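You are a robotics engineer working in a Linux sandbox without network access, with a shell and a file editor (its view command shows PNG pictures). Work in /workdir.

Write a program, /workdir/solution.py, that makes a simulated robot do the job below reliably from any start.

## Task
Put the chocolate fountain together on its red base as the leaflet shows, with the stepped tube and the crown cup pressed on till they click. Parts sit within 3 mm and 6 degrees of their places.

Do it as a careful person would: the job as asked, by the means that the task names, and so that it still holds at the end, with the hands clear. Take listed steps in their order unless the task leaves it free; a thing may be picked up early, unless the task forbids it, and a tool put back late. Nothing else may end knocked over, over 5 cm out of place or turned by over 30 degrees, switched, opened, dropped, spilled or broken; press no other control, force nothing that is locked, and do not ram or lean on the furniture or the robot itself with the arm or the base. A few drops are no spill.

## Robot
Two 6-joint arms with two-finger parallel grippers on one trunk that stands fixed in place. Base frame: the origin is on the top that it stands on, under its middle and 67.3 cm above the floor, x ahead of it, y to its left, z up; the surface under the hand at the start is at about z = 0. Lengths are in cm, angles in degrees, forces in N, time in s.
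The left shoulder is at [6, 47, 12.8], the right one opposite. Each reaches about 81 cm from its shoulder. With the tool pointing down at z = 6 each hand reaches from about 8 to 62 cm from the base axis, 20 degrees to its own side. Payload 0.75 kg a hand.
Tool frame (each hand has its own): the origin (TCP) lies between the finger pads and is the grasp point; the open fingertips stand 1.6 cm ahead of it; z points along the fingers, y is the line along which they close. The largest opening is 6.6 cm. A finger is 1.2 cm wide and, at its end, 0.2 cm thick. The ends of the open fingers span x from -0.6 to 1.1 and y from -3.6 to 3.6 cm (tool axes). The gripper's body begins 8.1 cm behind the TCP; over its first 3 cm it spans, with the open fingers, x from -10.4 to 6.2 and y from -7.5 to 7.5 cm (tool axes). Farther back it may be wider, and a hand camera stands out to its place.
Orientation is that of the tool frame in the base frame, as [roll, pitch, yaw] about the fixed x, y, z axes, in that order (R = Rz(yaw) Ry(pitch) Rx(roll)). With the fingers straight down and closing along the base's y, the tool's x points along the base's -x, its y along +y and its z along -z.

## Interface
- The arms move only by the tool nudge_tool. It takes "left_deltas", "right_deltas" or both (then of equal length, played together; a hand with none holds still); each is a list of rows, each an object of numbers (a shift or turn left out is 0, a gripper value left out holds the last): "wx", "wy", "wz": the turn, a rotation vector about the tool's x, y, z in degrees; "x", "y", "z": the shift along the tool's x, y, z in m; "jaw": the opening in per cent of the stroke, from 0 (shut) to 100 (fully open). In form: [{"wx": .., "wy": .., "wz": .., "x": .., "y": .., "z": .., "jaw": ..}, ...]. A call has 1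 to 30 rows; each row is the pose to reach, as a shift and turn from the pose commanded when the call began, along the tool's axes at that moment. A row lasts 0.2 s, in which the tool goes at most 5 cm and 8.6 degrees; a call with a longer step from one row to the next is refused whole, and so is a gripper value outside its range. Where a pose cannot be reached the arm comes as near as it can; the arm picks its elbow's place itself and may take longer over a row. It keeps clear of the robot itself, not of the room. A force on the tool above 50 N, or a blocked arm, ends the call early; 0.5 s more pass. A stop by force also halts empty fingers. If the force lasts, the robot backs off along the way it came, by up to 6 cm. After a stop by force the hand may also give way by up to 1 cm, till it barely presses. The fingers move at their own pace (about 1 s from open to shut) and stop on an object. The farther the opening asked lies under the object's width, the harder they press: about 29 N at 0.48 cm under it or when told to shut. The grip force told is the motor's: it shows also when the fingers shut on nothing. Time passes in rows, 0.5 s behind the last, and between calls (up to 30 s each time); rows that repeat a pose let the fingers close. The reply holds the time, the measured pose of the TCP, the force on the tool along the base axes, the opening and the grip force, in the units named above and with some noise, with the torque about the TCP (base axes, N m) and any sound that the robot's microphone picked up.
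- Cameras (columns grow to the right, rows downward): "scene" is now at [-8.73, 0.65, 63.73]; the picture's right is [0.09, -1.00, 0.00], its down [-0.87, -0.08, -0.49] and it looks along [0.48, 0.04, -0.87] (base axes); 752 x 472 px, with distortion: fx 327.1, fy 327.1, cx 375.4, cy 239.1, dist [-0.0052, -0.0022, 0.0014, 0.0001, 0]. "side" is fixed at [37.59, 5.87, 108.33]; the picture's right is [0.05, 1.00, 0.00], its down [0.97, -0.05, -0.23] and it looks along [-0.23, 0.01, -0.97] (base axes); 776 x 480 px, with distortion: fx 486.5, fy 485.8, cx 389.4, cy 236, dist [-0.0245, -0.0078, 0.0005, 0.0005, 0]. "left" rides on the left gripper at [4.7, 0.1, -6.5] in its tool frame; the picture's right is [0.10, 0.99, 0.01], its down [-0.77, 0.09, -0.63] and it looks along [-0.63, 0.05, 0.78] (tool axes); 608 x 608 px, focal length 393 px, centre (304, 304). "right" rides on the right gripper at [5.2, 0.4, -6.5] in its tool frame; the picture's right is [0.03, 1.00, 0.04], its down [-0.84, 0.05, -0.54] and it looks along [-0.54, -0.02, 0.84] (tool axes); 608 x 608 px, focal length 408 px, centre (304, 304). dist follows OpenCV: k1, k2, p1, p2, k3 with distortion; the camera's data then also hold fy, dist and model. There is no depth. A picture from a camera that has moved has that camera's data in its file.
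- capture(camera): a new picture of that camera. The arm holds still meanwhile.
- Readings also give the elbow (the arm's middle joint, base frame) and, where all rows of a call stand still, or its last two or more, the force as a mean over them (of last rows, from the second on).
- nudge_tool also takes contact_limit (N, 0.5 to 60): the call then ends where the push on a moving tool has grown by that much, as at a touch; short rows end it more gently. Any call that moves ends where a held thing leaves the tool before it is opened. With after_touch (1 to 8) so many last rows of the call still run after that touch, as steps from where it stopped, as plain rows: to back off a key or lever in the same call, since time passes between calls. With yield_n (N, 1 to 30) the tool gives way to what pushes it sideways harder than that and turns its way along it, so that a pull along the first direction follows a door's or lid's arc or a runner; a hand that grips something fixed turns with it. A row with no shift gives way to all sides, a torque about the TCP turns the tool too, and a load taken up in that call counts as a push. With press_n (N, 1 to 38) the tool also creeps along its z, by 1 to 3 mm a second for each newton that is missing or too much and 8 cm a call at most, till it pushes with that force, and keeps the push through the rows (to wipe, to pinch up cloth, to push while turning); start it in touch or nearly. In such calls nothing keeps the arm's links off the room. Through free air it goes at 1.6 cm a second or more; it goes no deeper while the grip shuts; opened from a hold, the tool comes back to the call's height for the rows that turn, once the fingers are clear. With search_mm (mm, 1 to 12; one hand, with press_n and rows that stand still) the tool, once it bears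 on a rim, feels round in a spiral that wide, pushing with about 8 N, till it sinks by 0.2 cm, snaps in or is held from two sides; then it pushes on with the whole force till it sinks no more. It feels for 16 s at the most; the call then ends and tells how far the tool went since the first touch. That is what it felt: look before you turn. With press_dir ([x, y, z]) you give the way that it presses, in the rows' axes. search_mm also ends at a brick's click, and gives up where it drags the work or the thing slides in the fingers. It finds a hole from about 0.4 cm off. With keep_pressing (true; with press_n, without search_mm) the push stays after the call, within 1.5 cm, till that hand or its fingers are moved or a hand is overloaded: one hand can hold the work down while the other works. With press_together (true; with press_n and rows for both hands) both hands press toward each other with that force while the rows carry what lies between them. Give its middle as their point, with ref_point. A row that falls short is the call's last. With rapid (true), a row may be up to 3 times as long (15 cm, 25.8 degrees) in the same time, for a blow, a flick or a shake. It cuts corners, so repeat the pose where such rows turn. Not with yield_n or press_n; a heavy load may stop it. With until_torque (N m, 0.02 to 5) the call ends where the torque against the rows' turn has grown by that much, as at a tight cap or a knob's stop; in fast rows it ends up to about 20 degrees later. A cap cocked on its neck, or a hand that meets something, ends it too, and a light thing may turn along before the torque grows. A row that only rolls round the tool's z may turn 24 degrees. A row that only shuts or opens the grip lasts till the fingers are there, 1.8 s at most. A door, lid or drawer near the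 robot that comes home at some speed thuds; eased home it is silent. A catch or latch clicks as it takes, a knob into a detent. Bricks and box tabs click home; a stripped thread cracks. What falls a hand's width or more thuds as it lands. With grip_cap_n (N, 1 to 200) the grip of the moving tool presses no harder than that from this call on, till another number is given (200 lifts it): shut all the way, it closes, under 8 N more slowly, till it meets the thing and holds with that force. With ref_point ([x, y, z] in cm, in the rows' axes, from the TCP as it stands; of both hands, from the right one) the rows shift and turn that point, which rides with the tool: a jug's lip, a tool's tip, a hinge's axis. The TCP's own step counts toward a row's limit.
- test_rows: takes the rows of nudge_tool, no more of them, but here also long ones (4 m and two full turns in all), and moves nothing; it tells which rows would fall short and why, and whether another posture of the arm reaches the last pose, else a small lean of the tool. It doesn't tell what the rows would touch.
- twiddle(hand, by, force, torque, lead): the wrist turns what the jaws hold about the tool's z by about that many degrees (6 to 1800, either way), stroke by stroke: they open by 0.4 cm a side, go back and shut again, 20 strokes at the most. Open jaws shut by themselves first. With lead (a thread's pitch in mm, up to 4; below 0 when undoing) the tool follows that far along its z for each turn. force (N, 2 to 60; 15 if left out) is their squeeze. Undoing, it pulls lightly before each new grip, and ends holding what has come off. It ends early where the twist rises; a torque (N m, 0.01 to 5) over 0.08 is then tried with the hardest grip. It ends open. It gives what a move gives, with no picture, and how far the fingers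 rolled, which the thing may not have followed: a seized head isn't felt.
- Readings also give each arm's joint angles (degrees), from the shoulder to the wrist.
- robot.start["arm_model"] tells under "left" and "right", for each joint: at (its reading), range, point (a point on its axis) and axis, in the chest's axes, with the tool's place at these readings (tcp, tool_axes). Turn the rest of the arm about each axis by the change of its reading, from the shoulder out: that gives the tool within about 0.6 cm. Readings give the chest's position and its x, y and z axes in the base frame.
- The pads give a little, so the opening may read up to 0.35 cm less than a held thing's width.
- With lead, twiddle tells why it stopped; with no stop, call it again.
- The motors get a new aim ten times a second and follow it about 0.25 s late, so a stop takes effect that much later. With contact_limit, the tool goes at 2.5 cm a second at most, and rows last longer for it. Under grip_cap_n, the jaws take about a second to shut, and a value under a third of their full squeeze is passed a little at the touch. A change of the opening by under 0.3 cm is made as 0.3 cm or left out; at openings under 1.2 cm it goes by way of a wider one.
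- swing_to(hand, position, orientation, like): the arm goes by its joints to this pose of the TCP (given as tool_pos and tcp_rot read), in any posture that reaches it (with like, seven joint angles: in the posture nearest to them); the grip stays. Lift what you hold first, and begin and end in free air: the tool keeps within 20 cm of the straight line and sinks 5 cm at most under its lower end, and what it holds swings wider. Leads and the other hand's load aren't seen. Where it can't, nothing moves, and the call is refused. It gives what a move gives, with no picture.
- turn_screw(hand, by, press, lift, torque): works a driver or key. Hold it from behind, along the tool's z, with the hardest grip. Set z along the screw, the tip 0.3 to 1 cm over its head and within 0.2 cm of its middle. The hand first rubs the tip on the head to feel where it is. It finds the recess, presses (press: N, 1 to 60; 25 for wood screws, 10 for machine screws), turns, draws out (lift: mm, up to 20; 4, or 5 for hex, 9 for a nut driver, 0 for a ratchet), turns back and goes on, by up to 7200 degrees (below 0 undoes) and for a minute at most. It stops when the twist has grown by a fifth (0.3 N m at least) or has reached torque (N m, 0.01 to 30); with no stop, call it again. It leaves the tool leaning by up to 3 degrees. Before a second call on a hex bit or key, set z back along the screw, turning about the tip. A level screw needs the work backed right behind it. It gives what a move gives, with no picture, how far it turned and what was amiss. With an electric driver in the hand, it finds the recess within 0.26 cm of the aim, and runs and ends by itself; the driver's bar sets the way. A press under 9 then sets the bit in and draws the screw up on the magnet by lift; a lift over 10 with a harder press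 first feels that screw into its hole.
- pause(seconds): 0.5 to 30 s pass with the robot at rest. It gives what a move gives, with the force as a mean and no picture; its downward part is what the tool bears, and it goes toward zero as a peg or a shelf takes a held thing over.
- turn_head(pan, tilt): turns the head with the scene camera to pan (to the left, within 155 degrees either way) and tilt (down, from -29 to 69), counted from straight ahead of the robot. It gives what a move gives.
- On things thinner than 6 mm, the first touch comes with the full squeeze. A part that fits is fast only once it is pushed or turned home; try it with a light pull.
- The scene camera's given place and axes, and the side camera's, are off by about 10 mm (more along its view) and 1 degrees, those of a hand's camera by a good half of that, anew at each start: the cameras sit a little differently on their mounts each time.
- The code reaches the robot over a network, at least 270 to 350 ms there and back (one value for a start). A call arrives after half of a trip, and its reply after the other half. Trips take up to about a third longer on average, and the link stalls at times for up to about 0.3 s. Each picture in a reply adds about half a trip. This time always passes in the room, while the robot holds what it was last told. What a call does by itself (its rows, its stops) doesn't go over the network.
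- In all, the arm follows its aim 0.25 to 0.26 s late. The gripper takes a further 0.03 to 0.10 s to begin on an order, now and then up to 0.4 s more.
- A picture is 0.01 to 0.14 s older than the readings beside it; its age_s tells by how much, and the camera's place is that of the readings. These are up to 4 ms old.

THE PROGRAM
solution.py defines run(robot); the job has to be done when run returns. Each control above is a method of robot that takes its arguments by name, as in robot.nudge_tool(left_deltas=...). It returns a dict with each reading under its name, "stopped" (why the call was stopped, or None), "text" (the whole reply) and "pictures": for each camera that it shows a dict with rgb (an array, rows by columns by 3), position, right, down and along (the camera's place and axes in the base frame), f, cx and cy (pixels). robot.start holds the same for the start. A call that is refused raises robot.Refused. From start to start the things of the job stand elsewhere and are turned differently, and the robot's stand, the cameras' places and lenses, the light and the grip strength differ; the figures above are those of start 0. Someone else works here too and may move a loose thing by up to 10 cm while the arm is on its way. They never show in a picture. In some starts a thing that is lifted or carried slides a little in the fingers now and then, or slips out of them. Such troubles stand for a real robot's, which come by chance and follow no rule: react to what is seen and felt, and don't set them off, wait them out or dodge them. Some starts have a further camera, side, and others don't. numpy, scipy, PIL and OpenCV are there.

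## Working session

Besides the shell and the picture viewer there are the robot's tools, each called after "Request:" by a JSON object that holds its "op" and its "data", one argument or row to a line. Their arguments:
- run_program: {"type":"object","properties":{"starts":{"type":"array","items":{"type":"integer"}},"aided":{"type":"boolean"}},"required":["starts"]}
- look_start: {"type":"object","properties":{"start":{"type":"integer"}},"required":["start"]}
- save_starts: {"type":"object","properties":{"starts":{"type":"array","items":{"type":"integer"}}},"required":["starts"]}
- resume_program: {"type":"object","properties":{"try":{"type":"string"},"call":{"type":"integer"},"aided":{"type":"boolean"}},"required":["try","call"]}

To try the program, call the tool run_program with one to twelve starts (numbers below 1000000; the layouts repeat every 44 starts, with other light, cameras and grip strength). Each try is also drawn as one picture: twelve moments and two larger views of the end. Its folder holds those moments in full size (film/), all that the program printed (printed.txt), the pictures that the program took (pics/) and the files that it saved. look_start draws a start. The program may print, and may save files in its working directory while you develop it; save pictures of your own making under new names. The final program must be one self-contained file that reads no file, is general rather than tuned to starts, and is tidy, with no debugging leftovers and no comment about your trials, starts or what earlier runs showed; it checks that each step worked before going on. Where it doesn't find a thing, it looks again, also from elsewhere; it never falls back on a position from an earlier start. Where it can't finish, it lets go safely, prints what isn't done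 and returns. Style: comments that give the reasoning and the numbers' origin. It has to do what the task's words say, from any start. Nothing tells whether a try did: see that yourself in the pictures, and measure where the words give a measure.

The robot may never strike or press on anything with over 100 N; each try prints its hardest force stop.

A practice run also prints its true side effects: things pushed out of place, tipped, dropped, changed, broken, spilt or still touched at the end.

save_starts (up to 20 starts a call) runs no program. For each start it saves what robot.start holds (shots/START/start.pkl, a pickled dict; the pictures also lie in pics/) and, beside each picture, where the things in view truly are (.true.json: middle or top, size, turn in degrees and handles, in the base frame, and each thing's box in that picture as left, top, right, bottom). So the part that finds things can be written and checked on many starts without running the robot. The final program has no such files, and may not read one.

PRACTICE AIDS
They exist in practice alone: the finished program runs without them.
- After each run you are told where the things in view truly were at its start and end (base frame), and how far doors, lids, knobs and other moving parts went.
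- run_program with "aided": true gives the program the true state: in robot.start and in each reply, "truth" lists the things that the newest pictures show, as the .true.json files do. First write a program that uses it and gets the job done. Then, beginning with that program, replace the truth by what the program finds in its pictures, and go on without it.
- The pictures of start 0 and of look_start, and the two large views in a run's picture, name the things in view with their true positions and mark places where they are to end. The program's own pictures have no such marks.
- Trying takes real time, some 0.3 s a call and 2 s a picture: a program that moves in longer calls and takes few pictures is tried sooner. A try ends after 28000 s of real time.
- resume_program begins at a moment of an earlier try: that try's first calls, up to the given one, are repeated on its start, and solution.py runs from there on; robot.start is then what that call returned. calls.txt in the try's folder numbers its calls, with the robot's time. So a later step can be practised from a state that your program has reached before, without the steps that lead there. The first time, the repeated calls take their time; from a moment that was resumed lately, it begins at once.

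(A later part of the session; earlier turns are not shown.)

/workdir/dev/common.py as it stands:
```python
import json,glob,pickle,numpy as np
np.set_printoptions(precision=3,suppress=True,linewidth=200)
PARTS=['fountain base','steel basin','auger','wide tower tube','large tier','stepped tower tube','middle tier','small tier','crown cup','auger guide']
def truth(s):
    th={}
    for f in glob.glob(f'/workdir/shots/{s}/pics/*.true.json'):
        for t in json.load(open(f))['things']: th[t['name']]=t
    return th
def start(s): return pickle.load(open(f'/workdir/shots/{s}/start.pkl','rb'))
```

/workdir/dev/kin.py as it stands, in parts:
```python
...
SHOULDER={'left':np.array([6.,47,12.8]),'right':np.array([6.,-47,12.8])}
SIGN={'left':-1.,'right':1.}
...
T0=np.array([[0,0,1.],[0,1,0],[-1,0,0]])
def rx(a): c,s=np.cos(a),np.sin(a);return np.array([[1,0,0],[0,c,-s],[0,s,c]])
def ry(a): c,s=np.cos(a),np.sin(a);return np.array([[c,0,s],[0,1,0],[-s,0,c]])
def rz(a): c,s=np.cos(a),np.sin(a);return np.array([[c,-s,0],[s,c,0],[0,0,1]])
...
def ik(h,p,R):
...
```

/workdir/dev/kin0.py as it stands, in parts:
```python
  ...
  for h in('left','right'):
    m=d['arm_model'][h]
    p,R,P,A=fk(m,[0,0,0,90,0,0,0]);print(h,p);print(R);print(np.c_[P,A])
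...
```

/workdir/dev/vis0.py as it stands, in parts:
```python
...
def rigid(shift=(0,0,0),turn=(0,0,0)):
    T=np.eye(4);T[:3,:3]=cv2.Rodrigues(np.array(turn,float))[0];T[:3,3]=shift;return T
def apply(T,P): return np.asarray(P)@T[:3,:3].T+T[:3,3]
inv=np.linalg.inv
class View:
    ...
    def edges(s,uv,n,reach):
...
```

```bash
cd /workdir/dev; cat > err2.py <<'E'
from common import *
from vis0 import *
from kin import *
from scipy.optimize import least_squares
np.set_printoptions(precision=2)
O=pickle.load(open('poses.pkl','rb'))
def chain(h,q,geo=np.zeros(9)):
    s=SIGN[h];q=np.radians(q);R0=rz(s*q[0])
    A=R0@ry(q[1]);e=SHOULDER[h]+geo[:3]+A@[5.955,0,30+geo[3]]
    B=A@ry(q[2]-np.pi/2);w=e+B[:,0]*(FORE+geo[4]);C=B@rx(s*q[3])
    R=C@ry(q[4])@rx(s*q[5])@T0;p=w+R[:,2]*HAND
    T=np.eye(4);T[:3,:3]=R;T[:3,3]=p
    ms=[(.8,(SHOULDER[h]+2*e)/3),(1.2,.55*e+.45*w),(1.,w+R@[-.8,0,8])];g=np.array([0,0,-.0981])
    tq=lambda o,a,k:sum(np.cross(c-o,m*g)@a for m,c in ms[k:])
    return T,np.array([0,tq(SHOULDER[h],R0[:,1],0),tq(e,R0[:,1],1),tq(w,s*B[:,0],2),tq(w,C[:,1],2),0])
for h in('right','left'):
  D=[(min(ik(h,T[:3,3],T[:3,:3]),key=lambda k:abs(k[3])),C,M,cov) for hh,T,Tt,C,M,cov in O[:26]+O[47:] if hh==h]
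  for name,sg in (('off',[0,0,0,0]),('off+mount',[0,.05,.003,0]),('+flex',[.3,.05,.003,0]),('+geo',[0,.05,.003,.2]),('+flex+geo',[.3,.05,.003,.2])):
    SG=np.r_[[2]*6,[sg[0]]*6,[sg[1]]*3,[sg[2]]*3,[sg[3]]*5]
    def res(y,raw=False):
        x=y*SG;out=[]
        for q,C,M,cov in D:
            T,_=chain(h,q+x[:6]+x[6:12]*chain(h,q)[1],x[18:]);E=inv(C)@T@rigid(x[12:15],x[15:18])@M
            e=np.r_[E[:3,3],Rot.from_matrix(E[:3,:3]).as_rotvec()]
            out.append(np.r_[apply(E,[0,0,22])-[0,0,22],np.degrees(e[3:])] if raw else np.linalg.solve(np.linalg.cholesky(cov+np.diag([.02]*3+[1e-4]*3)**2),e))
        return np.array(out) if raw else np.r_[np.ravel(out),y]
    r=least_squares(res,np.zeros(len(SG)),loss='soft_l1');print(h,name,round(r.cost,1),len(D),np.median(abs(res(r.x,True)),0).round(3)*10);print('   ',r.x*SG)
E
python3 err2.py
```

```text
right off 286.9 37 [0.25 0.45 0.31 0.58 0.31 0.33]
    [ 0.45  0.18  0.01 -1.53  0.25 -1.27  0.    0.    0.    0.    0.    0.    0.    0.    0.    0.    0.    0.    0.    0.    0.    0.    0.  ]
right off+mount 267.9 37 [0.19 0.51 0.26 0.53 0.34 0.38]
    [ 0.47  0.25 -0.1  -1.54  0.31 -1.24  0.   -0.    0.    0.    0.    0.    0.05 -0.02  0.02 -0.   -0.   -0.    0.    0.    0.    0.    0.  ]
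right +flex 258.2 37 [0.18 0.49 0.28 0.5  0.33 0.4 ]
    [ 0.47  0.26 -0.28 -1.54  0.3  -1.25 -0.   -0.    0.04  0.01  0.14  0.    0.05 -0.02  0.02 -0.   -0.   -0.    0.    0.    0.    0.    0.  ]
right +geo 238.5 37 [0.17 0.49 0.2  0.6  0.35 0.34]
    [ 0.48  0.09  0.05 -1.54  0.33 -1.23  0.    0.   -0.    0.    0.    0.    0.09 -0.01  0.02 -0.   -0.   -0.    0.06  0.07 -0.03  0.03  0.04]
right +flex+geo 233.2 37 [0.17 0.42 0.2  0.55 0.31 0.32]
    [ 0.47 -0.01 -0.18 -1.54  0.31 -1.24 -0.    0.01  0.06  0.02  0.15 -0.    0.08 -0.01  0.03 -0.   -0.   -0.    0.04  0.07  0.    0.    0.06]
left off 193.7 9 [2.13 0.69 0.79 0.57 3.75 1.62]
    [-1.    0.12  0.02  1.48  1.55 -0.36  0.    0.    0.    0.    0.    0.    0.    0.    0.    0.    0.    0.    0.    0.    0.    0.    0.  ]
left off+mount 157.2 9 [0.86 0.88 0.82 0.81 1.07 0.79]
    [-0.48  0.11 -0.06  1.39  1.64  0.03  0.    0.   -0.    0.    0.   -0.    0.    0.44  0.03  0.   -0.    0.    0.    0.    0.    0.    0.  ]
left +flex 148.8 9 [0.88 0.7  0.85 0.77 0.89 0.65]
    [-0.48  0.32  0.58  1.35  1.53  0.02 -0.   -0.03 -0.13 -0.01 -0.26 -0.   -0.    0.44 -0.01  0.   -0.   -0.    0.    0.    0.    0.    0.  ]
left +geo 111.7 9 [0.4  0.27 0.21 0.85 1.07 0.82]
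    [-0.39 -0.04 -0.02  1.41  1.79  0.07  0.    0.    0.    0.    0.    0.    0.01 -0.    0.    0.   -0.   -0.    0.38  0.39 -0.06  0.02  0.14]
left +flex+geo 103.7 9 [0.33 0.19 0.21 0.69 1.17 0.76]
    [-0.44 -0.27  0.35  1.43  1.86  0.02  0.    0.02 -0.06 -0.   -0.04  0.    0.   -0.01  0.02  0.   -0.   -0.    0.4   0.36 -0.1   0.09  0.19]
```

```bash
cd /workdir/dev; cat > lag.py <<'E'
from common import *
import re
from kin import *
exec(open('err2.py').read().split("for h in('right'")[0])
D=[];prev={}
for l in open('../runs/005_start35/printed.txt'):
    m=re.match(r'(left|right) t .* q \[(.*?)\] dq \[(.*?)\]',l)
    if m:
        h=m[1];c=np.array(m[2].split(),float);e=np.array(m[3].split(),float)
        if h in prev: D.append((c,e,c-prev[h],chain(h,c)[1]))
        prev[h]=c
for f in('006','007'):
  prev={}
  for tag,h,c,r in pickle.load(open(f'../runs/{f}_start35/log.pkl','rb'))[0]:
    q=r[h+'_joint angles'];q=np.array(q[:2]+q[3:])
    if h in prev and tag in('rand','far','go','body'): D.append((c,q-c,c-prev[h],chain(h,c)[1]))
    prev[h]=c
D=np.array(D)
for j in range(6):
    for s in(1,-1):
        k=D[:,2,j]*s>2;A=np.c_[D[k,3,j],np.ones(k.sum())];p=np.linalg.lstsq(A,D[k,1,j])[0];print(j,s,k.sum(),p.round(3).tolist(),(A@p-D[k,1,j]).std().round(2),D[k,3,j].min().round(1),D[k,3,j].max().round(1))
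k=D[:,2,1]<-2;o=np.argsort(D[k,3,1]);print(np.c_[D[k,3,1],D[k,1,1]][o].T)
E
python3 lag.py; cd ..; python3 - <<'E'
import cv2,numpy as np
im=cv2.imread('runs/005_start35/pics/037_right.png')[130:430,250:340][::-1,::-1]
cv2.imwrite('v/m1.png',cv2.resize(np.rot90(im,-1).copy(),None,fx=5,fy=5,interpolation=cv2.INTER_CUBIC))
E
```

```text
0 1 23 [0.0, -0.095] 0.13 0.0 0.0
0 -1 30 [0.0, 0.127] 0.12 0.0 0.0
1 1 41 [0.058, -0.246] 0.1 4.0 11.9
1 -1 44 [0.169, 0.413] 0.15 -2.9 11.8
2 1 47 [0.039, -0.285] 0.19 3.6 5.1
2 -1 39 [-0.13, 1.694] 0.32 4.4 5.2
3 1 22 [0.576, -0.279] 0.24 -0.6 0.2
3 -1 15 [-0.565, 0.284] 0.15 -0.1 0.3
4 1 32 [0.043, -0.271] 0.19 -0.1 0.6
4 -1 46 [0.519, 0.28] 0.16 -0.4 0.7
5 1 18 [0.0, -0.252] 0.19 0.0 0.0
5 -1 23 [0.0, 0.193] 0.25 0.0 0.0
[[-2.9  -0.89 -0.8  -0.34  0.54  1.14  1.24  1.83  1.91  2.55  3.33  3.58  3.63  3.65  3.67  4.07  4.39  4.44  4.57  4.65  4.78  4.78  4.79  4.96  5.    5.06  5.08  5.23  5.32  5.33  5.33  5.38
   5.91  6.02  6.31  6.4   6.46  6.48  6.51  6.74  7.02  8.24 10.44 11.77]
 [ 0.3   0.1   0.4   0.2   0.6   0.7   0.6   0.8   0.8   0.8   0.9   1.3   1.1   0.92  0.92  1.09  1.3   1.2   1.16  1.1   0.96  1.1   1.17  1.    1.44  1.06  1.24  1.25  1.42  1.1   1.4   1.25
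   1.5   1.27  1.36  1.28  1.53  1.6   1.7   1.6   1.52  1.76  2.3   2.8 ]]
```

View /workdir/v/m1.png

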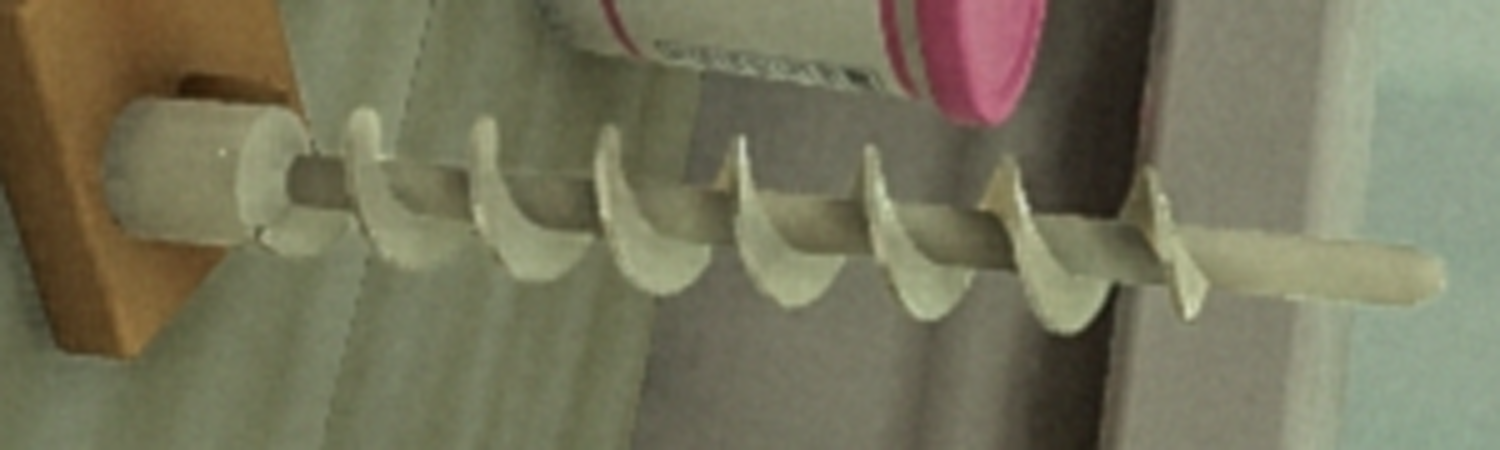

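```bash
mkdir -p /workdir/src && cd /workdir/src && cat > a_head.py <<'E'
"""Puts the chocolate fountain together on its red base.

The parts fit with about half a millimetre of play, while the arms and cameras are read a centimetre and
some degrees wrong. So one Kalman filter holds all that is unknown (the faults of arms and cameras, the size
of the set, the place of each part), and every picture corrects it by matching the parts' outlines to its edges.
Each part is picked up, measured in the fingers, threaded down over the tower and checked where it sits.

Lengths are in cm, joint angles in degrees, small corrections in radians; poses are 4 x 4 matrices.
"""
import warnings

import cv2
import numpy as np
from numpy.linalg import inv, norm
from scipy import ndimage
from scipy.spatial.transform import Rotation

X, Y, Z = 0, 1, 2
UP = np.array([0.0, 0.0, 1.0])


class Trouble(Exception):
    """A step did not work out; the message tells what was seen or felt."""


# ---------------------------------------------------------------------------------------------- geometry

def shift(offset):
    offset = np.asarray(offset, float)
    pose = np.tile(np.eye(4), offset.shape[:-1] + (1, 1))
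    pose[..., :3, 3] = offset
    return pose


def lift(height):
    return shift(np.multiply.outer(height, UP))


def turn(axis, degrees):
    angle = np.radians(degrees)
    i, j = (axis + 1) % 3, (axis + 2) % 3
    pose = np.tile(np.eye(4), np.shape(angle) + (1, 1))
    pose[..., i, i] = pose[..., j, j] = np.cos(angle)
    pose[..., j, i] = np.sin(angle)
    pose[..., i, j] = -np.sin(angle)
    return pose


def rigid(six):
    """The pose for a shift (first three numbers) and a rotation vector (last three)."""
    pose = np.eye(4)
    pose[:3, :3] = cv2.Rodrigues(np.array(six[3:], float))[0]
    pose[:3, 3] = six[:3]
    return pose


def six_of(pose):
    return np.r_[pose[:3, 3], Rotation.from_matrix(pose[:3, :3]).as_rotvec()]


def apply(pose, points):
    """Points (n, 3) or one point, moved by a pose or by a stack of poses."""
    points = np.asarray(points, float)
    moved = np.atleast_2d(points) @ np.swapaxes(pose[..., :3, :3], -1, -2) + pose[..., None, :3, 3]
    return moved if points.ndim > 1 else moved[..., 0, :]


def lean(pose):
    """The angle between a pose's z and the vertical."""
    return np.degrees(np.arccos(np.clip(pose[..., 2, 2], -1, 1)))


def bearing(vector):
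    return np.degrees(np.arctan2(vector[..., Y], vector[..., X]))


def ring(radius, height, count):
    angle = np.arange(count) * 2 * np.pi / count
    return np.c_[radius * np.cos(angle), radius * np.sin(angle), np.full(count, height)]


# -------------------------------------------------------------------------------------------- kinematics

# From robot.start["arm_model"], with the upper arm upright and the forearm level: the shoulder's place, the
# way to the elbow, and the lengths from elbow to wrist and from wrist to TCP.
SHOULDER = {"left": np.array([6.0, 47.0, 12.8]), "right": np.array([6.0, -47.0, 12.8])}
UPPER_ARM = np.array([5.955, 0.0, 30.0])
FOREARM, HAND = 30.0, 19.97
JOINT_AXES = (Z, Y, Y, X, Y, X)
JOINT_LOW = np.array([-175.0, -104, -88, -175, -105, -175])
JOINT_HIGH = np.array([175.0, 70, 88, 175, 126, 175])
FLANGE = shift([HAND, 0, 0]) @ turn(Y, 90)
# The robot counts the elbow from 90 degrees, and the left arm's three rolling joints the other way round.
JOINT_ZERO = np.array([0.0, 0, 90, 0, 0, 0])
JOINT_SIGN = {"left": np.array([-1.0, 1, 1, -1, 1, -1]), "right": np.ones(6)}


def links(side, joints):
    """The pose of each link in the one before it."""
    none = np.zeros(3)
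    offsets = (SHOULDER[side], none, UPPER_ARM, [FOREARM, 0, 0], none, none)
    return [shift(offset) @ turn(axis, joints[..., i]) for i, (offset, axis) in enumerate(zip(offsets, JOINT_AXES))]


def skeleton(side, joints):
    """The elbow's place and the tool's pose, as the robot would read them."""
    waist, upper, fore, roll, bend, wrist = links(side, joints)
    elbow = waist @ upper @ fore
    return elbow[..., :3, 3], elbow @ roll @ bend @ wrist @ FLANGE


def forward(side, joints):
    return skeleton(side, joints)[1]


def inverse(side, tool, bend):
    """Joint angles for tool poses, with the wrist bent to the side `bend` (1 or -1); NaN beyond reach."""
    wrist = tool @ inv(FLANGE)
    span = wrist[..., :3, 3] - SHOULDER[side]
    reach, upper = norm(span, axis=-1), norm(UPPER_ARM)
    crook = np.arctan2(UPPER_ARM[X], UPPER_ARM[Z])
    with np.errstate(invalid="ignore"):
        at_shoulder = np.arccos((upper ** 2 + reach ** 2 - FOREARM ** 2) / (2 * upper * reach))
        at_elbow = np.arccos((upper ** 2 + FOREARM ** 2 - reach ** 2) / (2 * upper * FOREARM))
    waist = bearing(span)
    shoulder = np.degrees(np.arccos(span[..., Z] / reach) - at_shoulder - crook)
    elbow = np.degrees(np.pi / 2 - at_elbow + crook)
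    rest = turn(Y, -shoulder - elbow) @ turn(Z, -waist) @ wrist
    roll = np.arctan2(bend * rest[..., 1, 0], -bend * rest[..., 2, 0])
    pitch = bend * np.arccos(np.clip(rest[..., 0, 0], -1, 1))
    twist = np.arctan2(bend * rest[..., 0, 1], bend * rest[..., 0, 2])
    return np.stack([waist, shoulder, elbow, *np.degrees([roll, pitch, twist])], -1)


def leeway(joints):
    """Degrees left to the nearest end stop; negative where the posture is impossible."""
    return np.nan_to_num(np.minimum(joints - JOINT_LOW, JOINT_HIGH - joints).min(-1), nan=-99)


E
cat > b_shapes.py <<'E'
# ------------------------------------------------------------------------------------------------ shapes

class Lathe:
    """A solid of revolution. The profile runs up the outside and down the inside, in rows of radius, height
    and whether that corner shows as an edge."""

    def __init__(self, profile):
        profile = np.array(profile, float)
        self.start, self.sharp = profile[:, :2], profile[:, 2] > 0
        self.run = np.roll(self.start, -1, 0) - self.start
        self.radius, self.height = self.start.max(0)

    def lines(self, eye, step):
        """Points and tangents, about `step` apart, on the corners and on the outline as seen from `eye`."""
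        points, tangents = [], []
        for (r, z), (dr, dz), sharp in zip(self.start, self.run, self.sharp):
            if sharp:
                circle = ring(r, z, int(np.clip(2 * np.pi * r / step, 12, 80)))
                points.append(circle)
                tangents.append(circle[:, [Y, X, Z]] * [-1 / r, 1 / r, 0])
            if dz > 0.05:
                # A cone's outline lies where its tangent plane passes through the eye.
                cosine = (r + (eye[Z] - z) * dr / dz) / max(norm(eye[:2]), 1e-6)
                if abs(cosine) < 0.95:
                    length = np.hypot(dr, dz)
                    count = int(np.clip(length / step, 1, 30))
                    for angle in np.arctan2(eye[Y], eye[X]) + np.arccos(cosine) * np.array([1, -1]):
                        out = np.array([np.cos(angle), np.sin(angle), 0])
                        along = dr * out + dz * UP
                        points.append(r * out + z * UP + np.outer((np.arange(count) + 0.5) / count, along))
                        tangents.append(np.tile(along / length, (count, 1)))
        return np.vstack(points), np.vstack(tangents)

    def hides(self, eye, points):
        """Which points have this solid between themselves and the eye."""
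        ray = eye - points
        length = norm(ray, axis=1, keepdims=True)
        ray = ray / length
        (r, z), (dr, dz) = self.start.T, self.run.T
        r = r - 0.004 * np.sign(dz)  # a hair thinner, so that an outline does not hide itself
        dz = np.where(abs(dz) < 1e-4, 1e-4, dz)
        r_here, r_rate = r + dr / dz * (points[:, 2:] - z), dr / dz * ray[:, 2:]
        a = (ray[:, :2] ** 2).sum(1, keepdims=True) - r_rate ** 2
        b = (ray[:, :2] * points[:, :2]).sum(1, keepdims=True) - r_here * r_rate
        c = (points[:, :2] ** 2).sum(1, keepdims=True) - r_here ** 2
        square = b * b - a * c
        hidden = np.zeros(len(points), bool)
        for sign in (1, -1):
            far = (sign * np.sqrt(np.maximum(square, 0)) - b) / (a + 1e-12)
            share = (points[:, 2:] + far * ray[:, 2:] - z) / dz
            hidden |= ((square > 0) & (far > 0.06) & (far < length) & (share >= 0) & (share <= 1)).any(1)
        return hidden


class Screw(Lathe):
    """A lathe with a right-handed flight round it."""

    def __init__(self, profile, radius, foot, top, turns):
        super().__init__(profile)
        self.radius = radius
        share = np.linspace(0, 1, 20 * turns)
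        angle = 2 * np.pi * turns * share
        self.flight = np.c_[radius * np.cos(angle), radius * np.sin(angle), foot + (top - foot) * share]

    def lines(self, eye, step):
        points, tangents = super().lines(eye, step)
        along = np.gradient(self.flight, axis=0)
        return np.vstack([points, self.flight]), np.vstack([tangents, along / norm(along, axis=1, keepdims=True)])


def tier(radius, height, knee, bore):
    """The three tiers share one make: a two-sloped skirt under a collar 1.28 high and 0.39 thick."""
    return Lathe([(radius, 0, 1), (*knee, 0), (bore + 0.39, height - 1.28, 1), (bore + 0.39, height, 1),
                  (bore, height, 1), (bore, height - 1.54, 1), (knee[0] - 0.2, knee[1] - 0.2, 0), (radius - 0.3, 0, 0)])


BASE, BASIN, AUGER, WIDE, LARGE = "base", "basin", "auger", "wide tube", "large tier"
STEPPED, MIDDLE, SMALL, CROWN, GUIDE = "stepped tube", "middle tier", "small tier", "crown cup", "auger guide"

# The product's proportions, measured in close-up pictures. A set is made to one factor in width and one in
# height, both about 0.93, which the filter finds.
SHAPES = {
    BASE: Lathe([(7.6, 0, 0), (7.6, 0.9, 0), (8.2, 0.9, 1), (7.45, 6.2, 0), (7.37, 6.35, 1), (1.19, 6.77, 1),
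                 (1.19, 8.09, 0), (0.95, 8.4, 1), (0.38, 8.4, 0), (0.38, 10.1, 0), (0, 10.1, 0), (0, 0, 0)]),
    BASIN: Lathe([(6.0, 0, 1), (8.6, 2.99, 1), (8.6, 4.6, 1), (8.27, 4.6, 1), (8.27, 3.17, 1), (5.88, 0.28, 1),
                  (1.52, 0.28, 1), (1.52, 1.6, 1), (1.23, 1.6, 1), (1.23, 0, 1)]),
    AUGER: Screw([(1.05, 0, 1), (1.05, 2.2, 1), (0.39, 2.2, 0), (0.39, 15.8, 0), (0.39, 18.5, 0), (0.22, 18.8, 1),
                  (0, 18.8, 0), (0, 0, 0)], radius=1.13, foot=2.4, top=15.7, turns=7),
    WIDE: Lathe([(2.7, 0, 1), (2.7, 0.4, 1), (1.95, 0.6, 1), (1.95, 6.4, 0), (2.4, 7.0, 1), (1.95, 7.0, 1),
                 (1.95, 9.2, 1), (1.72, 9.2, 1), (1.72, 8.0, 0), (1.58, 8.0, 0), (1.58, 0, 0)]),
    LARGE: tier(5.8, 3.8, (4.52, 1.87), 2.04),
    STEPPED: Lathe([(1.48, 0, 1), (1.63, 0.25, 0), (1.63, 1.0, 0), (2.02, 1.0, 1), (2.02, 3.2, 1), (1.82, 3.2, 0),
                    (1.82, 7.0, 1), (1.63, 7.0, 0), (1.63, 10.0, 0), (1.53, 10.2, 1), (1.3, 10.2, 1), (1.3, 0, 0)]),
    MIDDLE: tier(4.7, 3.5, (3.67, 1.62), 1.85),
    SMALL: tier(3.7, 3.2, (3.05, 1.47), 1.66),
    CROWN: Lathe([(2.0, 0, 1), (2.0, 0.93, 0), (2.6, 1.79, 0), (2.6, 2.8, 1), (2.27, 2.8, 1), (2.27, 2.0, 0),
                  (1.8, 1.2, 0), (1.3, 1.2, 1), (1.3, 1.0, 1), (1.65, 1.0, 0), (1.65, 0, 0)]),
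    GUIDE: Lathe([(0.86, 0, 1), (0.86, 2.57, 0), (1.06, 2.77, 0), (1.06, 4.0, 0), (0.93, 4.2, 1), (0, 4.2, 0),
                  (0, 0, 0)]),
}

# The edges of the finger at +y that its camera sees, in tool axes, with y counted from half the opening: from
# its back to the tip, across the tip, and back along the inner face.
FINGER_EDGE = np.array([[1.612, 1.91, -2.5], [0.791, 0.043, 1.663], [-0.208, 0, 1.57], [-2.158, 0.524, -4.0]])


def box(low, high):
    return np.array([[x, y, z] for x in (low[X], high[X]) for y in (low[Y], high[Y]) for z in (low[Z], high[Z])], float)


def on_both_fingers(points, opening):
    points = np.asarray(points) + [0, opening / 2, 0]
    return [points, points * [1, -1, 1]]


def hand_blocks(opening):
    """Convex pieces that cover a hand, in tool axes: the two fingers' blades and roots, then its body."""
    blade = np.vstack([FINGER_EDGE, [[-0.2, 0.2, 1.6], [-1.7, 1.9, -2.5], [1.7, 0.4, -2.5]]])
    root = np.vstack([box([-1.7, 0.4, -2.5], [1.6, 1.9, -2.5]), box([-2.6, 0.55, -5.5], [2.6, 2.7, -4.2])])
    body = [box([-2.3, -7.5, -9.5], [2.3, 7.5, -5.5]), box([-3, -3.5, -22], [3, 3.5, -9]),
            box([-10.4, -2.4, -13], [-2, 2.4, -8]), box([2, -0.9, -8], [6.2, 0.9, -6])]
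    return on_both_fingers(blade, opening) + on_both_fingers(root, opening), body


E
cat > c_belief.py <<'E'
# ------------------------------------------------------------------------------------------------ belief

class Belief:
    """Mean and covariance of all unknowns. A pose is described by a chain: a list of fixed matrices and of
    slices of six unknowns, each of which stands for a small shift and turn at that place of the chain."""

    def __init__(self):
        self.mean, self.cov = np.zeros(0), np.zeros((0, 0))
        self.size = self.add([0.06, 0.05])
        self.mean[self.size] = 0.93
        self.table = self.add([0, 0, 0.7, 0, 0, 0])

    def add(self, spread):
        block = slice(len(self.mean), len(self.mean) + len(spread))
        self.mean, self.cov = np.pad(self.mean, (0, len(spread))), np.pad(self.cov, (0, len(spread)))
        self.loosen(block, spread)
        return block

    def loosen(self, block, spread):
        self.cov[block, block] += np.diag(np.square(spread))

    def renew(self, block, spread, keep=0.0):
        """Forgets a block, all but the share `keep`."""
        self.mean[block] *= keep
        self.cov[block, :] *= keep
        self.cov[:, block] *= keep
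        self.loosen(block, np.multiply(spread, np.sqrt(1 - keep ** 2)))

    def pose(self, chain, mean=None):
        return self.trace(chain, self.mean if mean is None else mean)[0]

    @staticmethod
    def trace(chain, mean):
        """A chain's pose, and its frame at each of its blocks."""
        pose, stops = np.eye(4), []
        for item in chain:
            if isinstance(item, slice):
                pose = pose @ rigid(mean[item])
                stops.append((item, pose))
            else:
                pose = pose @ item
        return pose, stops

    def relative(self, chain, viewer, mean):
        """The pose of `chain` in the frame of `viewer`, and how the unknowns shift it, turn it (both in its own
        axes) and size it: a matrix of eight rows."""
        (pose, stops), (origin, viewer_stops) = self.trace(chain, mean), self.trace(viewer, mean)
        slopes, back = np.zeros((8, len(mean))), inv(pose)
        for sign, group in ((1, stops), (-1, viewer_stops)):
            for block, frame in group:
                local = back @ frame
                axes, (x, y, z) = local[:3, :3], local[:3, 3]
                slopes[:3, block] += sign * np.hstack([axes, np.array([[0, -z, y], [z, 0, -x], [-y, x, 0]]) @ axes])
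                slopes[3:6, block.start + 3:block.stop] += sign * axes
        slopes[6:, self.size] = np.eye(2)
        return inv(origin) @ pose, slopes

    def stretch(self, mean=None):
        width, height = (self.mean if mean is None else mean)[self.size]
        return np.diag([width, width, height, 1.0])

    def corrected(self, slopes, weight, pull):
        """Mean and covariance after a measurement, given as information (weight, pull) on slopes @ change."""
        cross = self.cov @ slopes.T
        gain = cross @ inv(np.eye(len(pull)) + weight @ slopes @ cross)
        cov = self.cov - gain @ weight @ cross.T
        return self.mean + gain @ pull, (cov + cov.T) / 2


class Part:
    """A piece of the fountain: on the table, in a hand or on the tower."""

    def __init__(self, name, belief):
        self.name, self.shape, self.belief = name, SHAPES[name], belief
        self.block = belief.add(np.zeros(6))
        self.support = self.anchor = self.tail = None

    def put(self, support, anchor, spread, tail=np.eye(4)):
        """Takes the part to be at anchor @ tail on its support (a part, an arm, or None for the table), give or
        take `spread` in the anchor's axes."""
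        self.support, self.anchor, self.tail = support, anchor, tail
        self.belief.renew(self.block, spread)

    def forget(self):
        self.support = self.anchor = None

    @property
    def known(self):
        return self.anchor is not None

    def chain(self):
        return (self.support.chain() if self.support else [self.belief.table]) + [self.anchor, self.block, self.tail]

    @property
    def pose(self):
        return self.belief.pose(self.chain())

    @property
    def radius(self):
        return self.shape.radius * self.belief.stretch()[X, X]

    @property
    def height(self):
        return self.shape.height * self.belief.stretch()[Z, Z]


E
cat > d_vision.py <<'E'
# ------------------------------------------------------------------------------------------------ vision

EDGE_NOISE = 0.7  # pixels by which one edge point strays
EDGE_COUNT = 30  # the points of one outline share their errors, so they count as this many at most
MATCH = 0.42  # share of an outline that has to lie on edges; chance on clutter gives up to about 0.3


def blur(image, sigma):
    return cv2.GaussianBlur(image, (0, 0), sigma)


class View:
    """A picture, the chain of its camera, and maps of its edges."""

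    def __init__(self, picture, chain):
        self.rgb, self.chain = picture["rgb"].astype(np.float32), chain
        self.focal = np.array([picture["f"], picture.get("fy", picture["f"])])
        self.centre = np.array([picture["cx"], picture["cy"]]) - 0.5
        self.dist = picture.get("dist")
        self.clear = np.zeros(self.rgb.shape[:2], np.uint8)
        self.clear[4:-4, 4:-4] = 1
        # Contrast is counted relative to brightness, and against a floor that rises with the picture's grain.
        smooth = blur(self.rgb, 0.8)
        level = blur(self.rgb, 2.0) + 25
        dx, dy = (cv2.Sobel(smooth, -1, *order) / (8 * level) for order in ((1, 0), (0, 1)))
        xx, yy, xy = (blur(product.mean(2), 0.6) for product in (dx * dx, dy * dy, dx * dy))
        slope = np.sqrt(xx + yy)
        self.floor = 0.005 + np.percentile(slope[::4, ::4], 30)
        ridge = np.maximum(slope - 0.8 * blur(slope, 2.5), 0) ** 2
        strength = ridge / (ridge + (0.5 * self.floor) ** 2)
        # An edge's direction is kept as a complex number of twice its angle, which is blind to its sign.
        self.field = strength * (xx - yy + 2j * xy) / (xx + yy + 1e-9)
        self.soft_field = blur(self.field.real, 0.9) + 1j * blur(self.field.imag, 0.9)

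    def pixels(self, points):
        """Projects points that are given in the camera's frame."""
        flat = points[..., :2] / np.maximum(points[..., 2:], 0.3)
        if self.dist is not None:
            k1, k2, p1, p2, k3 = self.dist
            r2 = np.minimum((flat * flat).sum(-1, keepdims=True), 3)
            flat = flat * (1 + r2 * (k1 + r2 * (k2 + r2 * k3)) + 2 * (flat @ [p2, p1])[..., None]) + r2 * [p2, p1]
        return flat * self.focal + self.centre

    def project(self, solid, points, tangents):
        """Pixels and unit normals of a shape's edge points; `solid` leads from the shape to the camera."""
        pixels = self.pixels(apply(solid, points))
        along = self.pixels(apply(solid, points + 0.01 * tangents)) - pixels
        return pixels, along[..., ::-1] * [1, -1] / (norm(along, axis=-1, keepdims=True) + 1e-12)

    @staticmethod
    def at(image, pixels):
        column = np.clip(pixels[..., 0] + 0.5, 0, image.shape[1] - 1).astype(int)
        row = np.clip(pixels[..., 1] + 0.5, 0, image.shape[0] - 1).astype(int)
        return image[row, column]

    def agreement(self, field, pixels, normals):
        """Near 1 on an edge that runs the expected way, and 0 on average elsewhere."""
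        return (self.at(field, pixels) * ((normals[..., 0] - 1j * normals[..., 1]) ** 2).astype(np.complex64)).real

    def cover(self, corners):
        """Marks as hidden what lies behind a convex block, given in the camera's frame."""
        if corners[:, Z].max() > 1:
            hull = cv2.convexHull(np.clip(self.pixels(corners), -5000, 5000).astype(np.int32))
            cv2.fillConvexPoly(self.clear, hull, 0)
            cv2.polylines(self.clear, [hull], True, 0, 7)

    def offsets(self, pixels, normals, slack):
        """For each point, the way along its normal to the edge within about `slack` pixels, and a weight."""
        steps = np.arange(-2 * round(3 * slack + 3), 2 * round(3 * slack + 3) + 1) / 2
        sideways = np.arange(-2, 3)[:, None, None] * (normals[:, ::-1] * [1, -1])[:, None, None]
        grid = pixels[:, None, None] + steps[:, None] * normals[:, None, None] + sideways
        cut = cv2.remap(self.rgb, grid.reshape(len(pixels), -1, 2).astype(np.float32), None, cv2.INTER_LINEAR,
                        borderMode=cv2.BORDER_REPLICATE).reshape(len(pixels), 5, -1, 3).mean(1)
        change = ndimage.gaussian_filter1d(cut, 1.3, 1, order=1) / (cut.mean(1, keepdims=True) + 25)
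        slope = 2 * np.sqrt((change ** 2).mean(2))
        ridge = np.maximum(slope - 0.6 * ndimage.gaussian_filter1d(slope, 5, 1), 0)[:, 1:-1] ** 2
        before, here, after = slope[:, :-2], slope[:, 1:-1], slope[:, 2:]
        peak = (here > before) & (here >= after)
        place = steps[1:-1] + peak * 0.25 * (before - after) / np.minimum(before - 2 * here + after, -1e-9)
        vote = peak * ridge / (ridge + self.floor ** 2) * np.exp(-0.5 * (place / slack) ** 2)
        total = vote.sum(1)
        return (vote * place).sum(1) / (total + 1e-9), total / (total + 0.25)

    def motion(self, pose, stretch, points):
        """How edge points move in the picture as their shape is shifted, turned and sized: (n, 2, 8)."""
        local = points * np.diag(stretch)[:3]
        nudges = [*np.eye(3), *(np.cross(axis, local) for axis in np.eye(3)), points * [1, 1, 0], points * UP]
        pixels = self.pixels(apply(pose, local))
        return np.stack([self.pixels(apply(pose, local + 1e-4 * nudge)) - pixels for nudge in nudges], -1) / 1e-4


def camera_pose(picture):
    pose = shift(picture["position"])
    pose[:3, :3] = Rotation.from_matrix(np.c_[picture["right"], picture["down"], picture["along"]]).as_matrix()
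    return pose


def best_guess(view, pixels, normals, motion, cov):
    """The change within `cov` that lays most of an outline on edges, found by narrowing random trials."""
    values, vectors = np.linalg.eigh(cov)
    root = vectors * np.sqrt(np.maximum(values, 0))
    every = max(1, len(pixels) // 90)
    pixels, normals, motion = pixels[::every], normals[::every], motion[::every]
    _, reach, modes = np.linalg.svd((motion @ root).reshape(-1, len(cov)) / np.sqrt(len(pixels)), full_matrices=False)
    if reach[0] < 0.6:
        return np.zeros(len(cov))
    modes, reach = root @ modes[reach > 0.3].T, reach[reach > 0.3]
    effect = (motion @ modes).reshape(-1, len(reach)).T.astype(np.float32)
    dice = np.random.default_rng(0)
    trials = 1.2 * dice.standard_normal((int(np.clip(300 * reach[0], 500, 5000)), len(reach)))
    for step in (4, 3, 2, 1.4, 1, 0.6, 0):
        moved = pixels.astype(np.float32) + (trials.astype(np.float32) @ effect).reshape(len(trials), -1, 2)
        score = view.agreement(view.soft_field, moved, normals).mean(1) - 0.006 * (trials ** 2).sum(1)
        best = trials[np.argsort(-score)[:20]]
        scatter = dice.standard_normal((480, len(reach))) * np.minimum(step / reach, 0.2 * step)
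        trials = np.vstack([best, np.tile(best, (24, 1)) + scatter])
    return modes @ trials[0]


class Fit:
    """A part's outline matched to one picture. `score` is the share of it that lies on edges (None if too little
    of it is in sight); `accept` passes what the match tells on to the belief."""

    def __init__(self, view, part, others):
        self.view, self.part, self.others, self.belief = view, part, others, part.belief
        self.mean, self.cov, self.score = self.belief.mean, self.belief.cov, None
        if not self.draw():
            return
        cross = self.cov @ self.slopes.T
        prior = self.slopes @ cross
        guess = best_guess(view, self.pixels, self.normals, self.motion, prior)
        self.mean = self.mean + cross @ np.linalg.lstsq(prior, guess, rcond=1e-10)[0]
        for slack in (1.5, 1.2, 1.0, 0.8, 0.8, 0.8):
            if not self.draw(anew=slack > 1):
                return
            self.refine(slack)
        self.draw(anew=False)
        self.score = float(view.agreement(view.field, self.pixels, self.normals).mean())

    def draw(self, anew=True):
        belief, view, shape = self.belief, self.view, self.part.shape
        pose, self.slopes = belief.relative(self.part.chain(), view.chain, self.mean)
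        stretch = belief.stretch(self.mean)
        if anew:
            eye = inv(pose @ stretch)[:3, 3]
            points, tangents = shape.lines(eye, 4 * norm(eye - UP * shape.height / 2) / view.focal[0])
            in_camera = apply(pose @ stretch, points)
            shown = (in_camera[:, Z] > 2) & (view.at(view.clear, view.pixels(in_camera)) > 0)
            facing = ~shape.hides(eye, points)
            shown &= facing
            camera = belief.pose(view.chain, self.mean)
            for other in self.others:
                into = inv(belief.pose(other.chain(), self.mean) @ stretch) @ camera
                shown[shown] = ~other.shape.hides(into[:3, 3], apply(into, in_camera[shown]))
            if shown.sum() < max(14, 0.25 * facing.sum()):
                return False
            self.points, self.tangents = points[shown], tangents[shown]
        self.pixels, self.normals = view.project(pose @ stretch, self.points, self.tangents)
        self.motion = view.motion(pose, stretch, self.points)
        return True

    def refine(self, slack):
        offset, trust = self.view.offsets(self.pixels, self.normals, slack)
        rows = np.einsum("nij,ni->nj", self.motion, self.normals)
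        weighted = rows.T * trust * min(1, EDGE_COUNT / max(trust.sum(), 1)) / EDGE_NOISE ** 2
        so_far = rows @ self.slopes @ (self.mean - self.belief.mean)
        self.mean, self.cov = self.belief.corrected(self.slopes, weighted @ rows, weighted @ (offset + so_far))

    @property
    def good(self):
        return self.score is not None and self.score > MATCH

    def accept(self):
        self.belief.mean, self.belief.cov = self.mean, self.cov


def true_mount(view, mount, opening):
    """Where a hand's camera really sits, from the outline of its fingers; also how well that outline matched."""
    points, tangents = [], []
    for corners in on_both_fingers(FINGER_EDGE, opening):
        for first, last, count in zip(corners, corners[1:], (24, 10, 30)):
            points.append(np.linspace(first, last, count + 2)[1:-1])
            tangents.append(np.tile(last - first, (count, 1)))
    points, tangents = np.vstack(points), np.vstack(tangents)
    spread = np.array([0.45, 0.45, 0.7, 0.007, 0.007, 0.007])  # the stated error of a hand camera's data
    # The fingers are nearly black, so a first, coarse match goes to the outline of all that is dark.
    bright = blur(view.rgb.max(2), 1.2)
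    dark = cv2.morphologyEx(np.uint8(bright < 0.42 * np.percentile(bright, 70)), cv2.MORPH_OPEN, np.ones((5, 5)))
    stencil = View({"rgb": blur(np.dstack([200.0 * dark] * 3), 1), "f": view.focal[0], "cx": view.centre[0] + 0.5,
                    "cy": view.centre[1] + 0.5}, None)
    fault = np.zeros(6)
    for slack in (25, 18, 12, 8, 5, 3, 2, 1.5, 1, 0.8, 0.8, 0.8):
        pixels, normals = view.project(inv(mount @ rigid(fault)), points, tangents)
        offset, trust = (stencil if slack > 2 else view).offsets(pixels, normals, slack)
        inside = view.at(stencil.clear, pixels)
        moved = [view.pixels(apply(inv(mount @ rigid(fault + 1e-5 * axis)), points)) for axis in np.eye(6)]
        rows = ((np.array(moved) - pixels) * normals).sum(-1) / 1e-5
        weighted = rows * trust * inside / min(slack, 5) ** 2
        fault += np.linalg.solve(weighted @ rows.T + np.diag(spread ** -2), weighted @ offset - fault / spread ** 2)
    return mount @ rigid(fault), (trust * inside).sum() / inside.sum()


E
cat > e_arm.py <<'E'
# -------------------------------------------------------------------------------------------------- arms

STROKE = 6.65  # opening at 100 per cent
SLOP = [0.03] * 3 + [0.0012] * 3  # what the faults of the links leave unexplained at the tool


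class Arm:
    """One arm: where its tool truly is, and moves that allow for the friction in its joints."""

    def __init__(self, robot, side, belief, readings):
        self.robot, self.side, self.belief, self.readings = robot, side, belief, readings
        # The arm's foot stands some millimetres off; each joint's zero is off, the wrist's by degrees.
        self.faults = []
        for axis, zero in zip(JOINT_AXES, (0.7, 0.5, 0.6, 2.0, 2.0, 2.0)):
            spread = np.array([0.05] * 3 + [0.001] * 3 if self.faults else [0.35, 0.35, 0.15, 0.003, 0.003, 0])
            spread[3 + axis] = np.radians(zero)
            self.faults.append(belief.add(spread))
        self.slop = belief.add(SLOP)
        self.mount_fault = belief.add([0.02] * 3 + [0.002] * 3)
        self.joints = self.read_joints()
        self.mount = inv(forward(side, self.joints)) @ camera_pose(readings["pictures"][side])
        self.aim = self.joints.copy()
        self.stick = np.zeros(6)  # where each joint's aim lies in its band of friction, from -1 to 1
        self.held = None

    def read(self, name):
        return np.array(self.readings[f"{self.side}_{name}"], float)

    @property
    def opening(self):
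        return float(self.read("opening"))

    def read_joints(self):
        """The joint angles, worked out from the tool's pose, which is read more finely than they are."""
        rough = (np.delete(self.read("joint angles"), 2) - JOINT_ZERO) * JOINT_SIGN[self.side]
        tool = shift(self.read("tool_pos"))
        tool[:3, :3] = Rotation.from_euler("xyz", self.read("tcp_rot"), degrees=True).as_matrix()
        fine = inverse(self.side, tool, np.copysign(1, rough[4]))
        return fine if abs(fine - rough).max() < 2 else rough

    def chain(self, joints=None):
        parts = links(self.side, self.joints if joints is None else joints)
        return [item for pair in zip(parts, self.faults) for item in pair] + [FLANGE, self.slop]

    def camera_chain(self):
        return self.chain() + [self.mount_fault, self.mount]

    @property
    def pose(self):
        return self.belief.pose(self.chain())

    def solve(self, tool, near):
        """Joint angles like `near` that truly bring the tool to a pose."""
        joints = near
        for _ in range(4):
            fault = inv(self.belief.pose(self.chain(joints))) @ forward(self.side, joints)
            joints = inverse(self.side, tool @ fault, np.copysign(1, near[4]))
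            if np.isnan(joints).any():
                break
        if leeway(joints) < 0.5:
            raise Trouble(f"the {self.side} arm does not reach there")
        return joints

    def friction(self, joints):
        """How far each joint sags from its aim, and how far the aim has to lead for it to move. Both were
        measured in slow steps up and down; the shoulder's grow with the torque that it bears."""
        elbow, tool = skeleton(self.side, np.r_[0, joints[1:]])
        out = np.array([elbow[X], (tool @ inv(FLANGE))[X, 3], tool[X, 3]]) - SHOULDER[self.side][X]
        torque = out @ [0.117, 0.112, 0.039]
        return (np.array([0, 0.08 + 0.113 * torque, 0.48, 0, 0.12, 0]),
                np.array([0.11, 0.3 + 0.055 * abs(torque), 0.45, 0.2, 0.28, 0.2]))

    def note(self, reply):
        self.readings.update(reply)
        before, self.joints = self.joints, self.read_joints()
        self.belief.renew(self.slop, SLOP, keep=np.exp(-norm(self.joints - before) / 60))
        if reply["stopped"]:
            self.aim, self.stick = self.joints.copy(), np.zeros(6)
            raise Trouble(f"the {self.side} arm was stopped: {reply['stopped']}")

    def swing(self, joints):
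        tool = forward(self.side, joints)
        with warnings.catch_warnings():
            warnings.simplefilter("ignore")  # a level tool has no unique roll and yaw; any pair will do
            angles = Rotation.from_matrix(tool[:3, :3]).as_euler("xyz", degrees=True)
        like = np.insert(joints * JOINT_SIGN[self.side] + JOINT_ZERO, 2, 0)
        try:
            reply = self.robot.swing_to(hand=self.side, position=tool[:3, 3].tolist(), orientation=angles.tolist(),
                                        like=like.tolist())
        except self.robot.Refused as refusal:
            raise Trouble(f"the {self.side} arm refused a move: {refusal}") from None
        self.stick, self.aim = np.clip(joints - self.aim, -1, 1), joints.copy()
        self.note(reply)

    def send(self, aims, opening=None, **options):
        """Plays a list of joint aims as rows."""
        for first in range(0, len(aims), 30):
            batch, rows = aims[first:first + 30], []
            for aim in batch:
                step = six_of(inv(forward(self.side, self.aim)) @ forward(self.side, aim))
                values = np.r_[step[:3] / 100, np.degrees(step[3:])].tolist()
                rows.append(dict(zip(("x", "y", "z", "wx", "wy", "wz"), values)))
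                if opening is not None:
                    rows[-1]["jaw"] = float(np.clip(100 * opening / STROKE, 0, 100))
            try:
                reply = self.robot.nudge_tool(**{f"{self.side}_deltas": rows}, **options)
            except self.robot.Refused as refusal:
                raise Trouble(f"the {self.side} arm refused a move: {refusal}") from None
            self.aim = batch[-1].copy()
            self.note(reply)

    def set_jaws(self, opening, **options):
        self.send([self.aim], opening, **options)

    def follow(self, path):
        """Leads the joints through a list of angles. Each aim runs ahead by the joint's friction; on a change of
        direction only most of the band is crossed, since falling short is mended more easily than overshooting."""
        sag, band = self.friction(self.joints)
        lead = self.aim - self.joints + sag - 0.8 * self.stick * band
        start, last, stick, aims = self.joints, self.joints, self.stick, []
        for joints in path:
            stick = np.where(abs(joints - last) > 0.04, np.sign(joints - last), stick)
            sag, band = self.friction(joints)
            aims.append(joints + lead - sag + 0.8 * stick * band)
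            last = joints
        pushed = np.clip(self.stick + (aims[-1] - self.aim) / (0.8 * band), -1, 1)
        self.send(aims)
        self.stick = np.where(abs(self.joints - start) > 0.04, stick, pushed)

    def line(self, tool, pace):
        """Joint angles along the straight way to a pose, `pace` cm (or 2 * pace degrees) apart."""
        start = self.pose
        way = six_of(inv(start) @ tool)
        count = int(max(norm(way[:3]), np.degrees(norm(way[3:])) / 2) / pace) + 1
        path = [self.joints]
        for share in np.arange(1, count + 1) / count:
            path.append(self.solve(start @ rigid(way * share), path[-1]))
        return path[1:]

    def glide(self, tool, pace=2.0):
        self.follow(self.line(tool, pace))

    def settle(self, tool, within, point=np.zeros(3), tries=10):
        """Corrects until a point of the tool is `within` its place sideways, and within twice that in height."""
        for _ in range(tries):
            miss = apply(self.pose, point) - apply(tool, point)
            if norm(miss * [1, 1, 0.5]) < within:
                break
            self.glide(tool, 0.8)


E
cat > ../dev/harness.py <<'E'


# ---- development harness: records every call for offline replay
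import pickle as _pk, time as _tm, traceback as _tb
class _Rec:
    def __init__(s,robot):
        s._r=robot;s.start=robot.start;s.Refused=robot.Refused;s.calls=[('start',{},s._slim(robot.start))];s.truth={t['name']:t for t in robot.start.get('truth',[])}
    def _slim(s,r):
        r=dict(r)
        if 'pictures' in r: r['pictures']={c:{**p,'rgb':(p['rgb'].shape,int(p['rgb'].astype(np.int64).sum()))} for c,p in r['pictures'].items()}
        return r
    def __getattr__(s,n):
        def f(**k):
            try: r=getattr(s._r,n)(**k)
            except s.Refused as e:
                s.calls.append((n,k,str(e)));raise
            s.truth.update({t['name']:t for t in r.get('truth') or []})
            s.calls.append((n,k,s._slim(r)));return r
        return f
_run=run
def run(robot):
    rec=_Rec(robot);t=_tm.time();c=_tm.process_time()
    try: _run(rec)
    except Exception: _tb.print_exc()
    finally:
        _pk.dump(rec.calls,open('calls.pkl','wb'));print('real',round(_tm.time()-t),'cpu',round(_tm.process_time()-c))
E
```

```text
(no output)
```

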